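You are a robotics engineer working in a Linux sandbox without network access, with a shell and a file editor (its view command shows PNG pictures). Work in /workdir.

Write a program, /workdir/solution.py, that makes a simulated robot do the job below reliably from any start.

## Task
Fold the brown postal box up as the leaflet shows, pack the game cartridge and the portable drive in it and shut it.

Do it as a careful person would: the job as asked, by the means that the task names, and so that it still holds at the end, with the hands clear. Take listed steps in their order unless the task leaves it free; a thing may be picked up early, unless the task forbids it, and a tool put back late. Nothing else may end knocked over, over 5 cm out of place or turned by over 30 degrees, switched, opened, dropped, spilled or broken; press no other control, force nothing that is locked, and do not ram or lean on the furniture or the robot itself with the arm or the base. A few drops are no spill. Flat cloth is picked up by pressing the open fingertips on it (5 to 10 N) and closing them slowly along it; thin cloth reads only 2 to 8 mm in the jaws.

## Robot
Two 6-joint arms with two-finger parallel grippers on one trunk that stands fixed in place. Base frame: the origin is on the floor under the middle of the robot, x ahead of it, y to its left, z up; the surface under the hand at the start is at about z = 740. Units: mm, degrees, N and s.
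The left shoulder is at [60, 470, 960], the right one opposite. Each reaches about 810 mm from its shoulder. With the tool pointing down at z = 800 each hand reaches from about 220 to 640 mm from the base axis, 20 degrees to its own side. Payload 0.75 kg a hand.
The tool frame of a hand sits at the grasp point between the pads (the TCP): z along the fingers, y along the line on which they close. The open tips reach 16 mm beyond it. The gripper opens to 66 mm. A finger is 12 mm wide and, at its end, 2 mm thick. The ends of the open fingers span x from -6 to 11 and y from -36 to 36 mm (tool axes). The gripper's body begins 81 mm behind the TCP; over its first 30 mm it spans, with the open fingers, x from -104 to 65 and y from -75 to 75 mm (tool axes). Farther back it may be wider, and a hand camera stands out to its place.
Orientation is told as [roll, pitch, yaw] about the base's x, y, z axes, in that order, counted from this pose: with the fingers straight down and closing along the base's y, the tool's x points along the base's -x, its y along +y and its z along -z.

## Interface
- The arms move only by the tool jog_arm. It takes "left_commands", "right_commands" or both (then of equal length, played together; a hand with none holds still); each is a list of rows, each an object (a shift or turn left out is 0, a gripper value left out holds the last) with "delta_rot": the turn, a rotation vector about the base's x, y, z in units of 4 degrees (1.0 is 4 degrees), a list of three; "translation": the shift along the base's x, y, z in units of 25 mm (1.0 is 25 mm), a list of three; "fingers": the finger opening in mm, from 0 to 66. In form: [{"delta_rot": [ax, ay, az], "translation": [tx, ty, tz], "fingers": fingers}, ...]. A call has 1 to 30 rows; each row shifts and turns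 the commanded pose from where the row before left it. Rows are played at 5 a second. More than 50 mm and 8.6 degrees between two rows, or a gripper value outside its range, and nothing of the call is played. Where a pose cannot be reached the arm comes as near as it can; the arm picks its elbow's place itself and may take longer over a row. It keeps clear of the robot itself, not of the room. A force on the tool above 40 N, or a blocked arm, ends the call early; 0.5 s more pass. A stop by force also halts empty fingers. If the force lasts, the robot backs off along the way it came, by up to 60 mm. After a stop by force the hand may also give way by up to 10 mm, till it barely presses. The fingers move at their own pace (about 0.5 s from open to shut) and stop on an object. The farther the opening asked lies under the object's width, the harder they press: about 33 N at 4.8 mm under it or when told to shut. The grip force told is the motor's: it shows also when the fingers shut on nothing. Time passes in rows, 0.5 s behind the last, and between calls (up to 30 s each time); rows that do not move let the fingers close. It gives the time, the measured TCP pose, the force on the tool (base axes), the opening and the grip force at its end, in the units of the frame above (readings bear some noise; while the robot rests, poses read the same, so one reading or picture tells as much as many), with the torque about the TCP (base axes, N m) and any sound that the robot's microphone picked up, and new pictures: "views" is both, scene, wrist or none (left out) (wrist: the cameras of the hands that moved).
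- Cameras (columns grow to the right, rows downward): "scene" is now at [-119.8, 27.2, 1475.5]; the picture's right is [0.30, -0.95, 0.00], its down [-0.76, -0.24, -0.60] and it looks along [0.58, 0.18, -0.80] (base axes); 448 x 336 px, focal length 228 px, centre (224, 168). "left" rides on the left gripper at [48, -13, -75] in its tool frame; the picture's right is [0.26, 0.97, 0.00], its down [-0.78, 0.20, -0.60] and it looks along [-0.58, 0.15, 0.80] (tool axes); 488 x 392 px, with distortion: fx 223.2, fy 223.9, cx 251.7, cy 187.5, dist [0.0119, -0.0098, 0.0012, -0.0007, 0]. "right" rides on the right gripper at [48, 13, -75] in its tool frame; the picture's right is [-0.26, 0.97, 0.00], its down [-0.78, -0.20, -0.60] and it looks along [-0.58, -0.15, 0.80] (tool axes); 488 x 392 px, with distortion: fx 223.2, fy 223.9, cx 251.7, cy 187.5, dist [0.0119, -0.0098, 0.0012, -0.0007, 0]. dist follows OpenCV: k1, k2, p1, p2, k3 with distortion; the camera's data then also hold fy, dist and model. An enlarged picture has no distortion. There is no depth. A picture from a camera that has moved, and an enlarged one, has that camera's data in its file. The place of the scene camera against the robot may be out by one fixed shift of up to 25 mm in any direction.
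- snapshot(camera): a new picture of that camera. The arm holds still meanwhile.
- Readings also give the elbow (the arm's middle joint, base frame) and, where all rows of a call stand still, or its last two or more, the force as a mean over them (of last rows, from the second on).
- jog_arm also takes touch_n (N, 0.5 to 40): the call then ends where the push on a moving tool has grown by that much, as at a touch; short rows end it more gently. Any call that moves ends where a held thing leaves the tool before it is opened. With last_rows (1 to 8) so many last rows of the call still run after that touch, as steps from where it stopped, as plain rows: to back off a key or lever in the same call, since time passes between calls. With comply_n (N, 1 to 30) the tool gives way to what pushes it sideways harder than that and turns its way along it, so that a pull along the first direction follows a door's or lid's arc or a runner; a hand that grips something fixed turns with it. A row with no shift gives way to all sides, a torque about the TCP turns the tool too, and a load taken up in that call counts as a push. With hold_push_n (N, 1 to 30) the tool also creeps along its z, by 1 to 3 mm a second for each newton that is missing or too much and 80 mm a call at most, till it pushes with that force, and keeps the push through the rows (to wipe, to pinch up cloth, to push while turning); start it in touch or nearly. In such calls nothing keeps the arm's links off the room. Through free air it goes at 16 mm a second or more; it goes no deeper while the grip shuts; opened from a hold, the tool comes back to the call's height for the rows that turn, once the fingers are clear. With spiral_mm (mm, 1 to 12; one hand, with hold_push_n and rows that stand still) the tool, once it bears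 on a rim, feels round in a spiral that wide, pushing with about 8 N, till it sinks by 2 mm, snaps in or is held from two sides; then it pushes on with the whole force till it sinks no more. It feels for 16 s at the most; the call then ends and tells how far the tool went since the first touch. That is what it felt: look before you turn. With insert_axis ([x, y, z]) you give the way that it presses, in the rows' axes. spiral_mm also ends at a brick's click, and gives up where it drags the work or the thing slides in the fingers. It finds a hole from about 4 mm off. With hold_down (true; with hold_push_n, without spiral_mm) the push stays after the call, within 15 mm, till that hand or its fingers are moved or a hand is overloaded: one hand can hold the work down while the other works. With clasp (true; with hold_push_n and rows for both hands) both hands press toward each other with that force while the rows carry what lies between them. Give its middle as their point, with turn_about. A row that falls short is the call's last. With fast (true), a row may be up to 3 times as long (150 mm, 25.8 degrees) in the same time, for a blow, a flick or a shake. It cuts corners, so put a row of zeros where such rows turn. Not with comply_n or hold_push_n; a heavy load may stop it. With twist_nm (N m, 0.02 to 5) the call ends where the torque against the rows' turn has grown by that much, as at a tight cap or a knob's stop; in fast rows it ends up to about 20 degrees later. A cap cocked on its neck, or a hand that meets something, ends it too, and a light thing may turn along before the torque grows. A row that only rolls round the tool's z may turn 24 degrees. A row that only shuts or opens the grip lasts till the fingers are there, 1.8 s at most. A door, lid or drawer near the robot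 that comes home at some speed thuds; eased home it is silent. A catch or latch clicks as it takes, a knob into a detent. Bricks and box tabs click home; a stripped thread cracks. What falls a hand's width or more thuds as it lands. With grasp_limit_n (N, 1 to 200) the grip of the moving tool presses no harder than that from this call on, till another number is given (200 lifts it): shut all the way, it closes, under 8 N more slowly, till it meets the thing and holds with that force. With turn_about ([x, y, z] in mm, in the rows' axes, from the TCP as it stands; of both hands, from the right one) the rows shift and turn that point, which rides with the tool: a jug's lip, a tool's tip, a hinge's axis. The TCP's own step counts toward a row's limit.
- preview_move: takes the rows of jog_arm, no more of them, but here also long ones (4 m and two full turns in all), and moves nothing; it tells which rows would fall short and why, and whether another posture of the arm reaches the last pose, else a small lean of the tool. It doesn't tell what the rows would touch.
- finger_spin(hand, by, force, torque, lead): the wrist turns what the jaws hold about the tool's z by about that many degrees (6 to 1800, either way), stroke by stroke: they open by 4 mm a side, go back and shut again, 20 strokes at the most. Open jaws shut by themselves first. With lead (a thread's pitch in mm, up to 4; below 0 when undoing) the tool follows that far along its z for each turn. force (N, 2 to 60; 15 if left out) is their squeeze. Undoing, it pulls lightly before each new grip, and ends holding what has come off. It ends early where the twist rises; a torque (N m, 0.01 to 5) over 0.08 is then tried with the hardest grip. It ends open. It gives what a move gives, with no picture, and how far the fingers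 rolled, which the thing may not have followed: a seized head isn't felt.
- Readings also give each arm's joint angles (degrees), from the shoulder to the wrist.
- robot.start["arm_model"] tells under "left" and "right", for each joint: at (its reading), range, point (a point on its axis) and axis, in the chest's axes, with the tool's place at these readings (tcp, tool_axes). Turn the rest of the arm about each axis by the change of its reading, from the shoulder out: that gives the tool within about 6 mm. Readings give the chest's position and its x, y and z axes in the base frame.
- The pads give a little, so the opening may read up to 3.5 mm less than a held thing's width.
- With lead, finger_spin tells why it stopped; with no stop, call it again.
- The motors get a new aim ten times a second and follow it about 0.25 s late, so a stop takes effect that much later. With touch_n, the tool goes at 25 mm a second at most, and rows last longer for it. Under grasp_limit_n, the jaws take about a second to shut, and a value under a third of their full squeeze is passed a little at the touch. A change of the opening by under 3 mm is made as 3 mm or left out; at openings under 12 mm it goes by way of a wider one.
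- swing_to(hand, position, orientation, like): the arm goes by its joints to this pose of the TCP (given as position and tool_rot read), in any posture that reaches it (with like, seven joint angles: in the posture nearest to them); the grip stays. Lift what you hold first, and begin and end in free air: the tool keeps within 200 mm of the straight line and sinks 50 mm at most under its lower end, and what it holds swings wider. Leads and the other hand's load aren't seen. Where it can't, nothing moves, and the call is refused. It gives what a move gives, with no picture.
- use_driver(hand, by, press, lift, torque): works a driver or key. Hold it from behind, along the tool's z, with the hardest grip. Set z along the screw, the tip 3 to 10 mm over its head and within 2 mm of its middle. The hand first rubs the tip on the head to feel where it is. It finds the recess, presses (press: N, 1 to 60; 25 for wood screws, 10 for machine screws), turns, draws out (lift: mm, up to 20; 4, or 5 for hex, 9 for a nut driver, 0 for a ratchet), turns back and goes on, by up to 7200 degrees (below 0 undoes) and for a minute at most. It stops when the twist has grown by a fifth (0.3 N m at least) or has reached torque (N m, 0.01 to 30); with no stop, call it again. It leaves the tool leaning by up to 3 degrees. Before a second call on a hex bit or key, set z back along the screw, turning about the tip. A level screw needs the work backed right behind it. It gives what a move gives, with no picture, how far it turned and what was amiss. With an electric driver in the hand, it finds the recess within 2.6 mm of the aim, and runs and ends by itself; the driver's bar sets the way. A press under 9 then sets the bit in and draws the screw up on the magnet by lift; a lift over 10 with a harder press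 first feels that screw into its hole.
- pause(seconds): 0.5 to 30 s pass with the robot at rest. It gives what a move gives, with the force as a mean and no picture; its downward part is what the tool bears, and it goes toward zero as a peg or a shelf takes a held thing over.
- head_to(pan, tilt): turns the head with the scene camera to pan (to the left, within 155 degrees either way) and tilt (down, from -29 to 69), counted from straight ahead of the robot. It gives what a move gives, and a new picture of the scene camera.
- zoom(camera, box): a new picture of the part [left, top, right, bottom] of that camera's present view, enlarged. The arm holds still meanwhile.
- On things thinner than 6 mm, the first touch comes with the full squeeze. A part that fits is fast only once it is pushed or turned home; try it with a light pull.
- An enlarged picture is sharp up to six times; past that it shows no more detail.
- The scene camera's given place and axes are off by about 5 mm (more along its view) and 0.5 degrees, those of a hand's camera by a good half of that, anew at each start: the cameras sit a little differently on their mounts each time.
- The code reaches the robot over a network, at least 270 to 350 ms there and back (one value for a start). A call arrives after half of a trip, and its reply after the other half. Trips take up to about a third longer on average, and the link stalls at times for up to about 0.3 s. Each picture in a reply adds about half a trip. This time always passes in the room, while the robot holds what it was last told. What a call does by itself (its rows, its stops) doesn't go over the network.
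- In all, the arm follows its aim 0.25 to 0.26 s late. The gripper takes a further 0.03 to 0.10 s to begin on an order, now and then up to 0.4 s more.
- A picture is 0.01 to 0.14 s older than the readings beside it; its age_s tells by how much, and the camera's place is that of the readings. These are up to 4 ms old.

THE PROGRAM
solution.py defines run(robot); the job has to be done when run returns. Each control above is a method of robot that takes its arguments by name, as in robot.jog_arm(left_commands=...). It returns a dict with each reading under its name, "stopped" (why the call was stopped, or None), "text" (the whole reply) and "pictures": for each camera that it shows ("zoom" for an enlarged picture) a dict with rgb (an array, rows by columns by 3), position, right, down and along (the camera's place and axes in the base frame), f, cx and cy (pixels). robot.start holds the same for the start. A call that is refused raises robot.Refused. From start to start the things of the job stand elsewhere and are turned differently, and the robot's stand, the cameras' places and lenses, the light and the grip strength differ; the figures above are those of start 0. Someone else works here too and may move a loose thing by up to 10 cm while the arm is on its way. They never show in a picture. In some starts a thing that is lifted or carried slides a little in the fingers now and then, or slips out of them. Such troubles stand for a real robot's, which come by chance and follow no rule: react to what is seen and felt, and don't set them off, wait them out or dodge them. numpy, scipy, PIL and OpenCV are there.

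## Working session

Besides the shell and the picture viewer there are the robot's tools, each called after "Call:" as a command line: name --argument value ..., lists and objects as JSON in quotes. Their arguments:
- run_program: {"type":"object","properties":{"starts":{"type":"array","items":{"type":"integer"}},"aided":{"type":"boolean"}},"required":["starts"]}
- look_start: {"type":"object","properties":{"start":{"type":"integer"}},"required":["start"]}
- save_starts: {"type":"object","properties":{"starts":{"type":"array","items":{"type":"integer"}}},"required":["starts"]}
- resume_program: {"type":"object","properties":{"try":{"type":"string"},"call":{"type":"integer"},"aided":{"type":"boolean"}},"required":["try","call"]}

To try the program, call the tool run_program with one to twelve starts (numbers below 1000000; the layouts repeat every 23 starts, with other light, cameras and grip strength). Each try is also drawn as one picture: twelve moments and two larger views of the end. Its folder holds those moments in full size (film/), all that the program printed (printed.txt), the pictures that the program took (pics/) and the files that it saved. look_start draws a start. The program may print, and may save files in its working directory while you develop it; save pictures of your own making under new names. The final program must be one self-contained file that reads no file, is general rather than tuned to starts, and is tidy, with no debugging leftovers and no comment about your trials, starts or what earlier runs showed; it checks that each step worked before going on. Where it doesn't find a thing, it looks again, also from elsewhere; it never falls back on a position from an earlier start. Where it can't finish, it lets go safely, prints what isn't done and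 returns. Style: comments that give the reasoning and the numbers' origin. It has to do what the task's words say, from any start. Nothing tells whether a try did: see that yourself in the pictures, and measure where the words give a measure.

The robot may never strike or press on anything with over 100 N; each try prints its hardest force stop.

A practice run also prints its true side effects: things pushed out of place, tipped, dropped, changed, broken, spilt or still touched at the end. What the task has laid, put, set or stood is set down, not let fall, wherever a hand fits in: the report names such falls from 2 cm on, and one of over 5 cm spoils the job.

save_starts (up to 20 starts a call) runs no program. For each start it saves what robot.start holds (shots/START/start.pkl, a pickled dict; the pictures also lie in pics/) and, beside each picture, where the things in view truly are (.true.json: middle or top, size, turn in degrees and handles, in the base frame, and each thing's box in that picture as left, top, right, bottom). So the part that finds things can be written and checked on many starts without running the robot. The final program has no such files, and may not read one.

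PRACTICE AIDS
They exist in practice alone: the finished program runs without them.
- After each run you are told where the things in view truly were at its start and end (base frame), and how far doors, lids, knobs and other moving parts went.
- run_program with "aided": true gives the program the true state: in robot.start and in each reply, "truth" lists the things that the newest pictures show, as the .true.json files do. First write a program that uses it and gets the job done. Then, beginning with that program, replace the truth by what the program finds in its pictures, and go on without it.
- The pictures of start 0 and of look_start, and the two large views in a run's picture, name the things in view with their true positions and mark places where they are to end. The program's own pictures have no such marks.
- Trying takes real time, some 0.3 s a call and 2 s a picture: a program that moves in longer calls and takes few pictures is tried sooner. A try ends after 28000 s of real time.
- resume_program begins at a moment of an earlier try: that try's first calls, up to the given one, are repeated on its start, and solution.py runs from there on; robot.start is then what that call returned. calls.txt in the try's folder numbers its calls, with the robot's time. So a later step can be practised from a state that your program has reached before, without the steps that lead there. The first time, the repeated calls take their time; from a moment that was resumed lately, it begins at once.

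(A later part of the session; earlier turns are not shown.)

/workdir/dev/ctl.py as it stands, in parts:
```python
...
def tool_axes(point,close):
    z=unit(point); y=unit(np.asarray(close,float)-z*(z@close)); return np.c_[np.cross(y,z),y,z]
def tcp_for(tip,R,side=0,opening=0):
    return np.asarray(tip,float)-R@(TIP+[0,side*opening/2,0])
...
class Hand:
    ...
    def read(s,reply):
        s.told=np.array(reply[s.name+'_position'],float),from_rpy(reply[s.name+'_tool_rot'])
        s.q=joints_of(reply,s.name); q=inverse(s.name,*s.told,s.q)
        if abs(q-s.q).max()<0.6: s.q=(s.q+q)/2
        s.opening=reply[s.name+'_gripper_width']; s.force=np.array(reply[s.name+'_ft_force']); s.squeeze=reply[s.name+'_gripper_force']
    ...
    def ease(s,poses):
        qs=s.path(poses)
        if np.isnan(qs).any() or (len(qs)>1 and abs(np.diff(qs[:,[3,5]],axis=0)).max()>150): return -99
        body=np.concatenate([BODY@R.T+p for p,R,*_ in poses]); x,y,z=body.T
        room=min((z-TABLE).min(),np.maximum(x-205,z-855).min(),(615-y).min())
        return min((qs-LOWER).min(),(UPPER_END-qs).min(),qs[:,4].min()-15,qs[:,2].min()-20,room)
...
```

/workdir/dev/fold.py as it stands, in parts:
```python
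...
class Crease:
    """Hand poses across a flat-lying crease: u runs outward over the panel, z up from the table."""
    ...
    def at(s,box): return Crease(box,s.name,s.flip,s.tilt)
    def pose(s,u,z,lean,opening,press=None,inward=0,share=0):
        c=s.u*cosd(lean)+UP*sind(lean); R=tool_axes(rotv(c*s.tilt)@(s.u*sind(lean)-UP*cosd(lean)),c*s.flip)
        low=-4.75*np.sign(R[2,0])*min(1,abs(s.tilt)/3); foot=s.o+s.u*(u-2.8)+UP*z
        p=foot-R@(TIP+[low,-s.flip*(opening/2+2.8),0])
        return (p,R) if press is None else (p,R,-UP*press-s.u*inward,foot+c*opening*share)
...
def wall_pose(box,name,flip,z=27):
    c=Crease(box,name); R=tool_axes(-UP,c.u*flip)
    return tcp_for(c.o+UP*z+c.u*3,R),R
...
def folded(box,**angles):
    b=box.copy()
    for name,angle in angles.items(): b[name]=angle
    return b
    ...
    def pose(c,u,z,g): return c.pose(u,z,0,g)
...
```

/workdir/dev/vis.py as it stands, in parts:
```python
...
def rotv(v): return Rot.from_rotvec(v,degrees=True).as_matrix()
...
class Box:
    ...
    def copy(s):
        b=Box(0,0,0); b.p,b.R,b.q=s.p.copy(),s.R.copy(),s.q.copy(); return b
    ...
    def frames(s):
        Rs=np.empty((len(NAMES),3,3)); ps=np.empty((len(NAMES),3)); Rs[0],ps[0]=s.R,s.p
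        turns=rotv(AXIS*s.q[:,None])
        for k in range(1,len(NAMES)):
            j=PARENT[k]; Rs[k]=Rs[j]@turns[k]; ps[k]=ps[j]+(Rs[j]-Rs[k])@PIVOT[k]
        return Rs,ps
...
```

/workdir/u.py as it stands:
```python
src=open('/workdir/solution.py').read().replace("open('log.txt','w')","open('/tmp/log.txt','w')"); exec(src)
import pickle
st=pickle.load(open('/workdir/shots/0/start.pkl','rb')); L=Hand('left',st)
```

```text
truly, parts that move: brown postal box left back ear turns from 90 (shut) to 0 (open) degrees: 0 at the start, 0 to 0 on the way, 0 at the end; brown postal box left side turns from 90 (shut) to 0 (open) degrees: 0 at the start, 0 to 30.4 on the way, 10.3 at the end; brown postal box left lid wing turns from 90 (shut) to 0 (open) degrees: 0 at the start, 0 to 30.1 on the way, 9.2 at the end; brown postal box back wall turns from 90 (shut) to 0 (open) degrees: -0 at the start, -0.1 to 0.2 on the way, -0 at the end; brown postal box left front ear turns from 90 (shut) to 0 (open) degrees: -0 at the start, -0 to -0 on the way, -0 at the end; brown postal box lid turns from 90 (shut) to 0 (open) degrees: -0 at the start, -0.1 to -0 on the way, 0 at the end; brown postal box front wall turns from 90 (shut) to 0 (open) degrees: -0 at the start, -0 to 0.2 on the way, 0.1 at the end; brown postal box wall top turns from 90 (shut) to 0 (open) degrees: -0 at the start, -0 to -0 on the way, -0 at the end

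start 19: the program ran to its end; ended at 108 s after 57 calls; force stops 0; side effects: none; picture: runs/051_start19/film.png
truly, at the start (base frame, mm): brown postal box middle [385.0, 303.0, 741.0], turned -111.0 degrees; game cartridge middle [275.0, 36.0, 748.0], turned -45.0 degrees; brown postal box inside top [386.0, 302.0, 743.0], turned -111.0 degrees; portable drive middle [410.0, 66.0, 748.0], turned -61.0 degrees; left lock ring middle [439.0, -820.0, 774.0], turned -90.0 degrees; new stick module middle [439.0, -820.0, 775.0], turned -89.0 degrees; gamepad faceplate middle [445.0, -840.0, 776.0], turned -90.0 degrees; modular gamepad shell middle [428.0, -840.0, 761.0], turned -90.0 degrees; right lock ring middle [439.0, -860.0, 774.0], turned -90.0 degrees; right stick module middle [439.0, -860.0, 775.0], turned -91.0 degrees; brown postal box left side middle [425.0, 406.0, 741.0], turned to 0.0 degrees (shut 90.0, open 0.0); network plug middle [434.0, -291.0, 746.0], turned -90.0 degrees; brown postal box left front ear middle [341.0, 439.0, 741.0], turned to -0.0 degrees (shut 90.0, open 0.0); brown postal box left back ear middle [507.0, 374.0, 741.0], turned to 0.0 degrees (shut 90.0, open 0.0); brown postal box front wall middle [303.0, 335.0, 741.0], turned to -0.0 degrees (shut 90.0, open 0.0); brown postal box back wall middle [467.0, 271.0, 741.0], turned to -0.0 degrees (shut 90.0, open 0.0)
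truly, at the end (base frame, mm): brown postal box middle [393.0, 309.0, 742.0], turned -113.0 degrees; game cartridge middle [275.0, 36.0, 748.0], turned -45.0 degrees; brown postal box inside top [394.0, 309.0, 743.0], turned -113.0 degrees; portable drive middle [410.0, 66.0, 748.0], turned -61.0 degrees; brown postal box right lid wing middle [515.0, 150.0, 744.0], turned to 7.0 degrees (shut 90.0, open 0.0); brown postal box right back ear middle [431.0, 173.0, 742.0], turned to 0.4 degrees (shut 90.0, open 0.0); brown postal box lid middle [551.0, 243.0, 742.0], turned to 0.1 degrees (shut 90.0, open 0.0); brown postal box lid flap middle [623.0, 213.0, 742.0], turned to 0.2 degrees (shut 90.0, open 0.0); brown postal box back wall middle [474.0, 275.0, 742.0], turned to -0.1 degrees (shut 90.0, open 0.0); brown postal box right side middle [350.0, 207.0, 742.0], turned to 0.4 degrees (shut 90.0, open 0.0); brown postal box left lid wing middle [592.0, 334.0, 742.0], turned to 0.9 degrees (shut 90.0, open 0.0); brown postal box left back ear middle [516.0, 377.0, 743.0], turned to 0.0 degrees (shut 90.0, open 0.0); video plug middle [430.0, -102.0, 745.0], turned -90.0 degrees; brown postal box right front ear middle [267.0, 242.0, 742.0], turned to 0.1 degrees (shut 90.0, open 0.0); brown postal box left side middle [435.0, 411.0, 743.0], turned to 4.3 degrees (shut 90.0, open 0.0); brown postal box front wall middle [311.0, 343.0, 742.0], turned to 0.1 degrees (shut 90.0, open 0.0)
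truly, parts that move: brown postal box left side turns from 90 (shut) to 0 (open) degrees: 0 at the start, 0 to 4.3 on the way, 4.3 at the end; brown postal box left front ear turns from 90 (shut) to 0 (open) degrees: -0 at the start, -0 to 0.1 on the way, 0.1 at the end; brown postal box left back ear turns from 90 (shut) to 0 (open) degrees: 0 at the start, 0 to 0 on the way, 0 at the end; brown postal box front wall turns from 90 (shut) to 0 (open) degrees: -0 at the start, -0 to 0.2 on the way, 0.1 at the end; brown postal box back wall turns from 90 (shut) to 0 (open) degrees: -0 at the start, -0.2 to 0.1 on the way, -0.1 at the end; brown postal box wall top turns from 90 (shut) to 0 (open) degrees: -0 at the start, -0 to -0 on the way, -0 at the end; brown postal box inner wall turns from 90 (shut) to 0 (open) degrees: -0 at the start, -0 to -0 on the way, -0 at the end; brown postal box right side turns from 90 (shut) to 0 (open) degrees: 0 at the start, 0 to 0.4 on the way, 0.4 at the end

start 21: the program ran to its end; ended at 110 s after 57 calls; force stops 0; side effects: none; picture: runs/051_start21/film.png
truly, at the start (base frame, mm): brown postal box middle [425.0, 278.0, 741.0], turned -80.0 degrees; game cartridge middle [392.0, 24.0, 748.0], turned 74.0 degrees; brown postal box inside top [427.0, 279.0, 743.0], turned -80.0 degrees; portable drive middle [517.0, 81.0, 748.0], turned 142.0 degrees; new stick module middle [440.0, -820.0, 775.0], turned -89.0 degrees; gamepad faceplate middle [445.0, -840.0, 776.0], turned -90.0 degrees; modular gamepad shell middle [429.0, -840.0, 761.0], turned -90.0 degrees; right stick module middle [439.0, -860.0, 775.0], turned -91.0 degrees; brown postal box left side middle [407.0, 388.0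, 741.0], turned to -0.0 degrees (shut 90.0, open 0.0); brown postal box left front ear middle [318.0, 372.0, 741.0], turned to -0.0 degrees (shut 90.0, open 0.0); brown postal box left back ear middle [493.0, 402.0, 741.0], turned to 0.0 degrees (shut 90.0, open 0.0); brown postal box front wall middle [338.0, 264.0, 741.0], turned to -0.0 degrees (shut 90.0, open 0.0); network plug middle [435.0, -291.0, 746.0], turned -90.0 degrees; brown postal box wall top middle [311.0, 259.0, 741.0], turned to -0.0 degrees (shut 90.0, open 0.0); brown postal box inner wall middle [285.0, 255.0, 741.0], turned to 0.0 degrees (shut 90.0, open 0.0); brown postal box back wall middle [512.0, 293.0, 741.0], turned to -0.0 degrees (shut 90.0, open 0.0)
truly, at the end (base frame, mm): brown postal box middle [431.0, 276.0, 742.0], turned -80.0 degrees; game cartridge middle [392.0, 24.0, 748.0], turned 74.0 degrees; brown postal box inside top [433.0, 276.0, 743.0], turned -80.0 degrees; portable drive middle [517.0, 81.0, 748.0], turned 142.0 degrees; brown postal box left lid wing middle [585.0, 405.0, 743.0], turned to 4.3 degrees (shut 90.0, open 0.0); brown postal box left back ear middle [498.0, 400.0, 746.0], turned to 0.1 degrees (shut 90.0, open 0.0); brown postal box lid middle [600.0, 307.0, 742.0], turned to 0.0 degrees (shut 90.0, open 0.0); brown postal box lid flap middle [677.0, 321.0, 742.0], turned to 0.6 degrees (shut 90.0, open 0.0); brown postal box back wall middle [518.0, 292.0, 742.0], turned to -0.0 degrees (shut 90.0, open 0.0); brown postal box left side middle [412.0, 385.0, 746.0], turned to 10.3 degrees (shut 90.0, open 0.0); brown postal box right lid wing middle [620.0, 209.0, 742.0], turned to 0.4 degrees (shut 90.0, open 0.0); brown postal box right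 back ear middle [537.0, 183.0, 742.0], turned to 0.3 degrees (shut 90.0, open 0.0); leaflet middle [803.0, 252.0, 873.0], turned -91.0 degrees; brown postal box left front ear middle [323.0, 368.0, 746.0], turned to -0.0 degrees (shut 90.0, open 0.0); brown postal box right side middle [451.0, 167.0, 742.0], turned to 0.4 degrees (shut 90.0, open 0.0); brown postal box front wall middle [344.0, 260.0, 742.0], turned to -0.0 degrees (shut 90.0, open 0.0)
truly, parts that move: brown postal box left side turns from 90 (shut) to 0 (open) degrees: -0 at the start, -0 to 31.4 on the way, 10.3 at the end; brown postal box left front ear turns from 90 (shut) to 0 (open) degrees: -0 at the start, -0 to -0 on the way, -0 at the end; brown postal box left back ear turns from 90 (shut) to 0 (open) degrees: 0 at the start, 0 to 0.1 on the way, 0.1 at the end; brown postal box front wall turns from 90 (shut) to 0 (open) degrees: -0 at the start, -0.2 to 0.2 on the way, -0 at the end; brown postal box wall top turns from 90 (shut) to 0 (open) degrees: -0 at the start, -0 to 14.2 on the way, 1.3 at the end; brown postal box inner wall turns from 90 (shut) to 0 (open) degrees: 0 at the start, 0 to 20.6 on the way, 4.2 at the end; brown postal box back wall turns from 90 (shut) to 0 (open) degrees: -0 at the start, -0 to 0.2 on the way, -0 at the end; brown postal box right side turns from 90 (shut) to 0 (open) degrees: -0 at the start, -0 to 0.4 on the way, 0.4 at the end

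start 22: the program ran to its end; ended at 86 s after 45 calls; force stops 0; side effects: none; picture: runs/051_start22/film.png
truly, at the start (base frame, mm): brown postal box middle [329.0, 251.0, 741.0], turned -56.0 degrees; game cartridge middle [317.0, 19.0, 748.0], turned -128.0 degrees; brown postal box inside top [331.0, 252.0, 743.0], turned -56.0 degrees; portable drive middle [590.0, 85.0, 748.0], turned 107.0 degrees; brown postal box left back ear middle [340.0, 391.0, 741.0], turned to 0.0 degrees (shut 90.0, open 0.0); brown postal box left side middle [267.0, 342.0, 741.0], turned to 0.0 degrees (shut 90.0, open 0.0); brown postal box back wall middle [402.0, 300.0, 741.0], turned to -0.0 degrees (shut 90.0, open 0.0); brown postal box left lid wing middle [418.0, 431.0, 741.0], turned to 0.0 degrees (shut 90.0, open 0.0); brown postal box lid middle [471.0, 347.0, 741.0], turned to -0.0 degrees (shut 90.0, open 0.0); brown postal box front wall middle [256.0, 201.0, 741.0], turned to -0.0 degrees (shut 90.0, open 0.0); brown postal box lid flap middle [536.0, 391.0, 741.0], turned to 0.0 degrees (shut 90.0, open 0.0); brown postal box right back ear middle [464.0, 208.0, 741.0], turned to 0.0 degrees (shut 90.0, open 0.0); new stick module middle [439.0, -820.0, 775.0], turned -89.0 degrees; brown postal box wall top middle [233.0, 186.0, 741.0], turned to -0.0 degrees (shut 90.0, open 0.0); brown postal box right lid wing middle [529.0, 266.0, 741.0], turned to 0.0 degrees (shut 90.0, open 0.0); brown postal box right side middle [391.0, 159.0, 741.0], turned to 0.0 degrees (shut 90.0, open 0.0)
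truly, at the end (base frame, mm): brown postal box middle [330.0, 229.0, 742.0], turned -51.0 degrees; game cartridge middle [311.0, 9.0, 748.0], turned -121.0 degrees; brown postal box inside top [332.0, 230.0, 743.0], turned -51.0 degrees; portable drive middle [590.0, 85.0, 748.0], turned 107.0 degrees; brown postal box lid flap middle [524.0, 386.0, 746.0], turned to 12.9 degrees (shut 90.0, open 0.0); brown postal box lid middle [463.0, 337.0, 742.0], turned to 0.0 degrees (shut 90.0, open 0.0); brown postal box right lid wing middle [528.0, 261.0, 744.0], turned to 6.5 degrees (shut 90.0, open 0.0); brown postal box left lid wing middle [403.0, 416.0, 745.0], turned to 10.7 degrees (shut 90.0, open 0.0); brown postal box back wall middle [399.0, 284.0, 742.0], turned to -0.1 degrees (shut 90.0, open 0.0); brown postal box right back ear middle [468.0, 198.0, 742.0], turned to 0.0 degrees (shut 90.0, open 0.0); brown postal box left back ear middle [329.0, 370.0, 742.0], turned to 0.1 degrees (shut 90.0, open 0.0); leaflet middle [797.0, 355.0, 873.0], turned -90.0 degrees; brown postal box right side middle [400.0, 143.0, 742.0], turned to 0.1 degrees (shut 90.0, open 0.0); brown postal box left side middle [260.0, 314.0, 742.0], turned to 0.1 degrees (shut 90.0, open 0.0); network lead middle [312.0, -263.0, 743.0]; network plug middle [434.0, -291.0, 746.0], turned -90.0 degrees
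truly, parts that move: brown postal box left back ear turns from 90 (shut) to 0 (open) degrees: 0 at the start, 0 to 0.1 on the way, 0.1 at the end; brown postal box left side turns from 90 (shut) to 0 (open) degrees: 0 at the start, 0 to 0.1 on the way, 0.1 at the end; brown postal box back wall turns from 90 (shut) to 0 (open) degrees: -0 at the start, -0.1 to -0 on the way, -0.1 at the end; brown postal box left lid wing turns from 90 (shut) to 0 (open) degrees: 0 at the start, 0 to 31.6 on the way, 10.7 at the end; brown postal box lid turns from 90 (shut) to 0 (open) degrees: -0 at the start, -0 to 0.1 on the way, 0 at the end; brown postal box front wall turns from 90 (shut) to 0 (open) degrees: -0 at the start, -0 to -0 on the way, 0 at the end; brown postal box lid flap turns from 90 (shut) to 0 (open) degrees: 0 at the start, 0 to 34.3 on the way, 12.9 at the end; brown postal box right back ear turns from 90 (shut) to 0 (open) degrees: 0 at the start, 0 to 0 on the way, 0 at the end
```

```bash
cd /workdir; for d in runs/051_*; do grep -h RES $d/log.txt | sed "s/^\[[0-9]*\] RES/${d#runs/051_start}/"; done | sort -k6,6n -k8,8 -k4,4n | cut -c1-130
```

```text
10 halted side- 14 stopped in row 3 (left hand): the force on the tool passed its limit at 40 N (the readings are from after the s
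0 wing+ rows 6 S 9 reach 0 HELD g 41.0 -> 37.4/7.9 rest 10.8 q [-7.0, 51.0, 58.0, -3.0, 68.0, -64.0]
14 flap rows 6 S 9 reach 0 LOST g 45.0 -> 13.2/0.0 rest 0.3 q [9.0, 10.0, 136.0, -3.0, 35.0, -2.0]
15 wing- rows 6 S 9 reach 0 HELD g 43.4 -> 38.8/7.7 rest 9.2 q [-13.0, 38.0, 85.0, 2.0, 55.0, -14.0]
19 wing+ rows 6 S 9 reach 0 LOST g 45.4 -> 14.7/0.1 rest 6.9 q [-36.0, 57.0, 47.0, 0.0, 76.0, -10.0]
3 side- rows 6 S 9 reach 0 LOST g 53.3 -> 45.6/6.6 rest 9.6 q [-9.0, 13.0, 129.0, -1.0, 38.0, 13.0]
7 side- rows 6 S 9 reach 0 LOST g 56.6 -> 24.6/0.0 rest 0.3 q [-15.0, 7.0, 139.0, -5.0, 34.0, -40.0]
8 side- rows 6 S 9 reach 0 LOST g 55.4 -> 23.8/0.0 rest 0.3 q [-13.0, 6.0, 141.0, 3.0, 33.0, -40.0]
0 top rows 18 S 9 reach 0 HELD g 53.8 -> 49.6/6.4 rest 2.1 q [-47.0, 26.0, 106.0, -2.0, 45.0, -17.0]
10 flap rows 18 S 9 reach 0 HELD g 41.8 -> 37.1/8.4 rest 10.9 q [-9.0, 46.0, 69.0, 2.0, 64.0, 65.0]
15 side+ rows 18 S 9 reach 0 HELD g 50.0 -> 45.5/7.0 rest 10.1 q [-50.0, 34.0, 92.0, 2.0, 52.0, -53.0]
21 wing- rows 18 S 9 reach 0 LOST g 49.3 -> 13.6/0.0 rest 4.3 q [-3.0, 47.0, 68.0, -4.0, 66.0, 163.0]
0 side- rows 6 S 9 reach 1 HELD g 58.6 -> 54.1/6.4 rest 14.3 q [-26.0, 8.0, 137.0, -2.0, 32.0, -86.0]
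10 wing- rows 6 S 9 reach 1 LOST g 55.7 -> 45.5/5.5 rest 12.9 q [-3.0, 29.0, 102.0, 2.0, 49.0, -20.0]
14 side+ rows 6 S 9 reach 1 LOST g 60.3 -> 19.2/0.1 rest 6.8 q [-24.0, 38.0, 84.0, -3.0, 58.0, 54.0]
19 side- rows 6 S 9 reach 1 LOST g 57.8 -> 31.7/0.0 rest 3.9 q [-10.0, 22.0, 115.0, 1.0, 44.0, 18.0]
21 side+ rows 6 S 9 reach 1 LOST g 59.5 -> 32.2/0.0 rest 0.4 q [-35.0, 39.0, 82.0, -5.0, 59.0, -50.0]
22 wing+ rows 6 S 9 reach 1 LOST g 57.6 -> 25.1/0.0 rest 6.4 q [-24.0, 45.0, 70.0, 8.0, 64.0, -60.0]
3 wing+ rows 6 S 9 reach 1 LOST g 57.0 -> 30.8/0.0 rest 6.7 q [-38.0, 46.0, 68.0, -2.0, 66.0, -23.0]
4 side+ rows 6 S 9 reach 1 LOST g 60.3 -> 35.4/0.0 rest 1.1 q [-38.0, 39.0, 83.0, -2.0, 57.0, -41.0]
7 wing+ rows 6 S 9 reach 1 LOST g 59.7 -> 12.1/0.1 rest 0.4 q [-17.0, 51.0, 58.0, -5.0, 71.0, -44.0]
8 wing+ rows 6 S 9 reach 1 LOST g 56.6 -> 37.8/0.1 rest 8.0 q [-17.0, 50.0, 61.0, 3.0, 69.0, -46.0]
10 side+ rows 18 S 9 reach 1 LOST g 60.3 -> 30.2/0.1 rest 9.8 q [-43.0, 27.0, 104.0, 2.0, 48.0, -61.0]
15 flap rows 18 S 9 reach 1 LOST g 57.7 -> 37.4/0.1 rest 11.9 q [-22.0, 59.0, 44.0, 2.0, 75.0, -117.0]
1 flap rows 6 S 14 reach 0 HELD g 38.1 -> 36.9/12.0 rest 9.2 q [5.0, 17.0, 123.0, 1.0, 39.0, 24.0]
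21 side- rows 6 S 14 reach 0 HELD g 54.2 -> 48.6/12.1 rest 10.3 q [-10.0, 19.0, 119.0, -4.0, 42.0, -23.0]
22 wing- rows 6 S 14 reach 0 HELD g 44.3 -> 38.6/12.0 rest 10.5 q [-6.0, 21.0, 117.0, 8.0, 42.0, -39.0]
3 wing- rows 6 S 14 reach 0 LOST g 50.5 -> 42.6/12.7 rest 9.1 q [-14.0, 39.0, 82.0, -2.0, 60.0, 5.0]
4 side- rows 6 S 14 reach 0 HELD g 53.1 -> 48.1/15.0 rest 9.8 q [-11.0, 23.0, 112.0, -1.0, 44.0, -11.0]
7 wing- rows 6 S 14 reach 0 LOST g 44.9 -> 37.8/12.3 rest 9.4 q [2.0, 28.0, 103.0, -5.0, 49.0, -21.0]
8 wing- rows 6 S 14 reach 0 HELD g 42.7 -> 37.4/13.5 rest 9.0 q [4.0, 28.0, 104.0, 3.0, 48.0, 158.0]
7 side+ rows 18 S 14 reach 0 LOST g 56.9 -> 0.0/0.0 rest 0.3 q [-37.0, 34.0, 92.0, -5.0, 55.0, -61.0]
8 side+ rows 18 S 14 reach 0 LOST g 50.8 -> 0.0/0.5 rest 4.9 q [-37.0, 32.0, 96.0, 3.0, 52.0, -64.0]
0 wing- rows 6 S 14 reach 1 HELD g 59.8 -> 51.5/12.4 rest 17.1 q [5.0, 21.0, 117.0, -2.0, 41.0, 129.0]
19 wing- rows 6 S 14 reach 1 LOST g 60.9 -> 27.7/0.1 rest 0.5 q [-14.0, 52.0, 58.0, 0.0, 71.0, 11.0]
10 wing+ rows 18 S 14 reach 1 LOST g 59.2 -> 37.1/13.0 rest 14.7 q [-24.0, 46.0, 68.0, 2.0, 65.0, -43.0]
14 top rows 18 S 14 reach 1 LOST g 62.4 -> 0.0/0.1 rest 0.7 q [-44.0, 43.0, 75.0, -3.0, 62.0, -57.0]
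15 side- rows 18 S 14 reach 1 LOST g 56.3 -> 45.1/14.8 rest 10.3 q [-23.0, 12.0, 131.0, 2.0, 34.0, -23.0]
19 side+ rows 18 S 14 reach 1 LOST g 61.9 -> 5.5/0.0 rest 0.4 q [-43.0, 25.0, 110.0, 0.0, 46.0, -16.0]
21 top rows 18 S 14 reach 1 LOST g 59.8 -> 51.8/11.7 rest 4.9 q [-42.0, 14.0, 127.0, -5.0, 39.0, 33.0]
22 flap rows 18 S 14 reach 1 LOST g 60.8 -> 42.4/6.8 rest 12.4 q [-12.0, 38.0, 85.0, 7.0, 57.0, 44.0]
3 flap rows 18 S 14 reach 1 LOST g 57.7 -> 36.1/12.8 rest 15.0 q [-25.0, 52.0, 56.0, -2.0, 72.0, 82.0]
4 top rows 18 S 14 reach 1 LOST g 60.2 -> 52.4/12.6 rest 4.6 q [-39.0, 14.0, 129.0, -2.0, 37.0, 49.0]
7 flap rows 18 S 14 reach 1 LOST g 62.0 -> 0.0/0.0 rest 0.4 q [-5.0, 45.0, 70.0, -5.0, 65.0, 57.0]
8 flap rows 18 S 14 reach 1 LOST g 57.6 -> 0.0/3.6 rest 7.5 q [-4.0, 46.0, 69.0, 3.0, 65.0, 58.0]
```

```bash
cd /workdir; for d in runs/049_start2 runs/050_start*; do echo $d; grep -E "see ear" $d/log.txt | sed 's/.*see \(ear[a-z]*\).*| T/\1/' | cut -c1-150 | head -8; done | head -48
```

```text
runs/049_start2
ear (405,303,742,-43,t0) side-=80.4 side+=82.1 
eared (403,319,741,-35,t0) front ear-=83.8 side-=81.9 side+=81.9 
ear (403,319,741,-35,t0) side-=81.9 front ear-=83.8 side+=81.9 
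eared (382,312,742,-46,t0) back ear-=81.0 side-=81.8 front ear-=83.6 side+=81.8 
ear (382,312,742,-46,t0) side+=81.8 back ear-=81.0 side-=81.8 front ear-=83.6 
eared (379,289,742,-33,t0) back ear+=80.2 side+=80.9 back ear-=80.9 side-=81.8 front ear-=83.4 
ear (379,289,742,-33,t0) side+=80.9 back ear+=80.2 front ear-=83.4 side-=81.8 back ear-=80.9 
eared (402,294,742,-45,t0) front ear+=80.3 side+=80.6 back ear+=80.2 front ear-=83.4 side-=81.8 back ear-=80.9 
runs/050_start0
runs/050_start16
ear (409,306,742,-42,t0) front ear-=-12.0 side-=86.3 back ear-=-12.1 front ear+=-9.8 side+=86.5 back ear+=-9.8 
eared (405,342,742,-22,t0) front ear-=72.7 side-=85.9 front ear+=-9.8 side+=86.4 back ear-=-12.1 back ear+=-9.8 
ear (405,342,742,-22,t0) back ear-=-12.1 side-=85.9 front ear-=72.7 back ear+=-9.8 side+=86.4 front ear+=-9.8 
eared (370,328,742,-43,t0) back ear-=71.2 side-=85.8 front ear-=72.7 back ear+=-9.8 side+=86.3 front ear+=-9.8 
ear (370,328,742,-43,t0) back ear+=-9.8 side+=86.3 back ear-=71.2 front ear+=-9.8 side-=85.8 front ear-=72.7 
eared (383,258,742,-4,t0) back ear+=54.2 side+=85.8 back ear-=71.1 front ear+=-9.9 side-=85.8 front ear-=72.7 
ear (383,258,742,-4,t0) front ear+=-9.9 side+=85.8 front ear-=72.7 back ear+=54.2 side-=85.8 back ear-=71.1 
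eared (416,280,742,-26,t0) front ear+=70.7 side+=85.5 front ear-=72.7 back ear+=54.3 side-=85.8 back ear-=71.1 
runs/050_start19
runs/050_start2
runs/050_start4
runs/050_start9
ear (411,307,742,-43,t0) front ear-=-7.5 side-=84.9 back ear-=-7.4 front ear+=-5.5 side+=84.9 back ear+=-5.4 
eared (411,331,742,-29,t0) front ear-=78.5 side-=84.3 front ear+=-5.5 back ear-=-7.4 side+=84.9 back ear+=-5.5 
ear (411,331,742,-29,t0) back ear-=-7.4 side-=84.3 front ear-=78.5 back ear+=-5.5 side+=84.9 
eared (382,321,742,-45,t0) back ear-=76.0 side-=84.2 front ear-=78.5 back ear+=-5.5 side+=84.8 
ear (382,321,742,-45,t0) back ear+=-5.5 side+=84.8 back ear-=76.0 front ear+=-5.5 side-=84.2 front ear-=78.5 
eared (387,268,742,-17,t0) back ear+=64.9 side+=84.7 back ear-=76.0 front ear+=-5.5 side-=84.2 front ear-=78.5 
ear (387,268,742,-17,t0) front ear+=-5.5 side+=84.7 front ear-=78.5 back ear+=64.9 side-=84.2 back ear-=76.0 
eared (409,276,742,-28,t0) front ear+=80.5 side+=85.0 front ear-=78.5 back ear+=64.9 side-=84.2 back ear-=76.0 
```

```bash
cd /workdir; cat > /tmp/r.py <<'E'
exec(open('u.py').read())
def tilted(box,a):
    b=box.copy(); P=box.at('base',(0,64,0)); T=rotv(-box.R[:,0]*a); b.R=T@box.R; b.p=P+T@(box.p-P); return b
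def front_grip(box,flip,g):
    R=tool_axes(rotv(box.R[:,1]*g)@-box.R[:,2],flip*box.R[:,1]); return tcp_for(box.at('base',(0,-60.5,18)),R),R
def lid_grip(box,flip,g):
    Rs,ps=box.frames(); k=IDX['lid']; R=tool_axes(rotv(Rs[k][:,2]*g)@-Rs[k][:,1],flip*Rs[k][:,2]); return tcp_for(Rs[k]@[0,210,4]+ps[k],R),R
for yaw in (-60,-40,-20,0,20,40):
  for x,y in ((340,250),(400,250),(460,250),(340,320),(400,320),(460,320)):
    b=Box(x,y,yaw); out=[]
    for gs in ((0,),(-20,20)):
        amax=max([a for a in range(30,95,10) for f in (1,-1) for g in gs if L.ease([front_grip(tilted(b,t),f,g) for t in np.linspace(0,a,7)])>3]+[0])
        st=lambda t:folded(b,back=min(t,92),lid=max(t-92,0))
        lo=min([a for a in range(20,80,10) for f in (1,-1) for g in gs if L.ease([lid_grip(st(t),f,g) for t in np.linspace(a,125,9)])>3]+[99])
        hi=max([a for a in range(110,170,10) for f in (1,-1) for g in gs if L.ease([lid_grip(st(t),f,g) for t in np.linspace(70,a,9)])>3]+[0])
        out.append((amax,lo,hi))
    print(yaw,x,y,out)
print('roll at the wall')
for x in (340,380,420,460,500):
  for y in (345,375):
    b=Box(x,y,0); print(x,y,[[round(L.ease([Crease(b,'front',f,t).pose(u,z,ln,g) for u,z,ln,g in ((-10,90,-30,66),(-10,45,-30,66),(-50,60,-25,66),(-36,46,0,38),(-8,17,0,10))])) for f in (1,-1)] for t in (0,)],[round(L.ease([wall_pose(b,n,f)])) for n in ('side-','side+') for f in (1,-1)])
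E
python3 /tmp/r.py
```

```text
-60 340 250 [(0, 40, 130), (60, 30, 140)]
-60 400 250 [(70, 60, 160), (50, 40, 160)]
-60 460 250 [(60, 70, 160), (70, 60, 160)]
-60 340 320 [(0, 40, 130), (60, 30, 140)]
-60 400 320 [(70, 50, 160), (50, 40, 160)]
-60 460 320 [(60, 70, 160), (70, 99, 160)]
-40 340 250 [(0, 20, 130), (80, 20, 150)]
-40 400 250 [(90, 40, 160), (70, 20, 160)]
-40 460 250 [(70, 50, 160), (90, 40, 160)]
-40 340 320 [(0, 40, 130), (70, 40, 150)]
-40 400 320 [(80, 40, 160), (60, 50, 160)]
-40 460 320 [(70, 50, 160), (50, 50, 160)]
-20 340 250 [(90, 20, 160), (90, 20, 160)]
-20 400 250 [(90, 20, 160), (90, 20, 160)]
-20 460 250 [(90, 30, 160), (90, 20, 160)]
-20 340 320 [(90, 60, 160), (90, 50, 160)]
-20 400 320 [(90, 60, 160), (80, 50, 160)]
-20 460 320 [(90, 60, 160), (70, 50, 160)]
0 340 250 [(90, 20, 160), (90, 20, 160)]
0 400 250 [(90, 20, 160), (90, 20, 160)]
0 460 250 [(90, 20, 140), (90, 20, 160)]
0 340 320 [(90, 60, 160), (90, 60, 160)]
0 400 320 [(90, 60, 160), (90, 60, 160)]
0 460 320 [(90, 60, 160), (90, 60, 160)]
20 340 250 [(90, 50, 150), (90, 40, 160)]
20 400 250 [(90, 20, 140), (90, 20, 150)]
20 460 250 [(90, 20, 130), (90, 30, 150)]
20 340 320 [(90, 60, 160), (90, 60, 160)]
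20 400 320 [(90, 60, 150), (90, 60, 160)]
20 460 320 [(90, 60, 140), (90, 60, 160)]
40 340 250 [(0, 50, 140), (60, 50, 150)]
40 400 250 [(0, 50, 130), (90, 50, 140)]
40 460 250 [(90, 40, 120), (90, 70, 130)]
40 340 320 [(0, 60, 150), (60, 60, 160)]
40 400 320 [(90, 60, 140), (90, 60, 150)]
40 460 320 [(90, 60, 130), (90, 60, 140)]
roll at the wall
340 345 [[20, 20]] [9, 9, 28, 28]
340 375 [[18, 19]] [9, 9, 27, 27]
380 345 [[23, 24]] [10, 10, 33, 32]
380 375 [[19, 23]] [10, 10, 32, 31]
420 345 [[21, 28]] [18, 18, 33, 33]
420 375 [[17, 27]] [17, 17, 34, 34]
460 345 [[18, 23]] [22, 22, 27, 27]
460 375 [[15, 26]] [21, 21, 28, 28]
500 345 [[16, 17]] [26, 26, 19, 20]
500 375 [[13, 20]] [25, 25, 21, 21]
```

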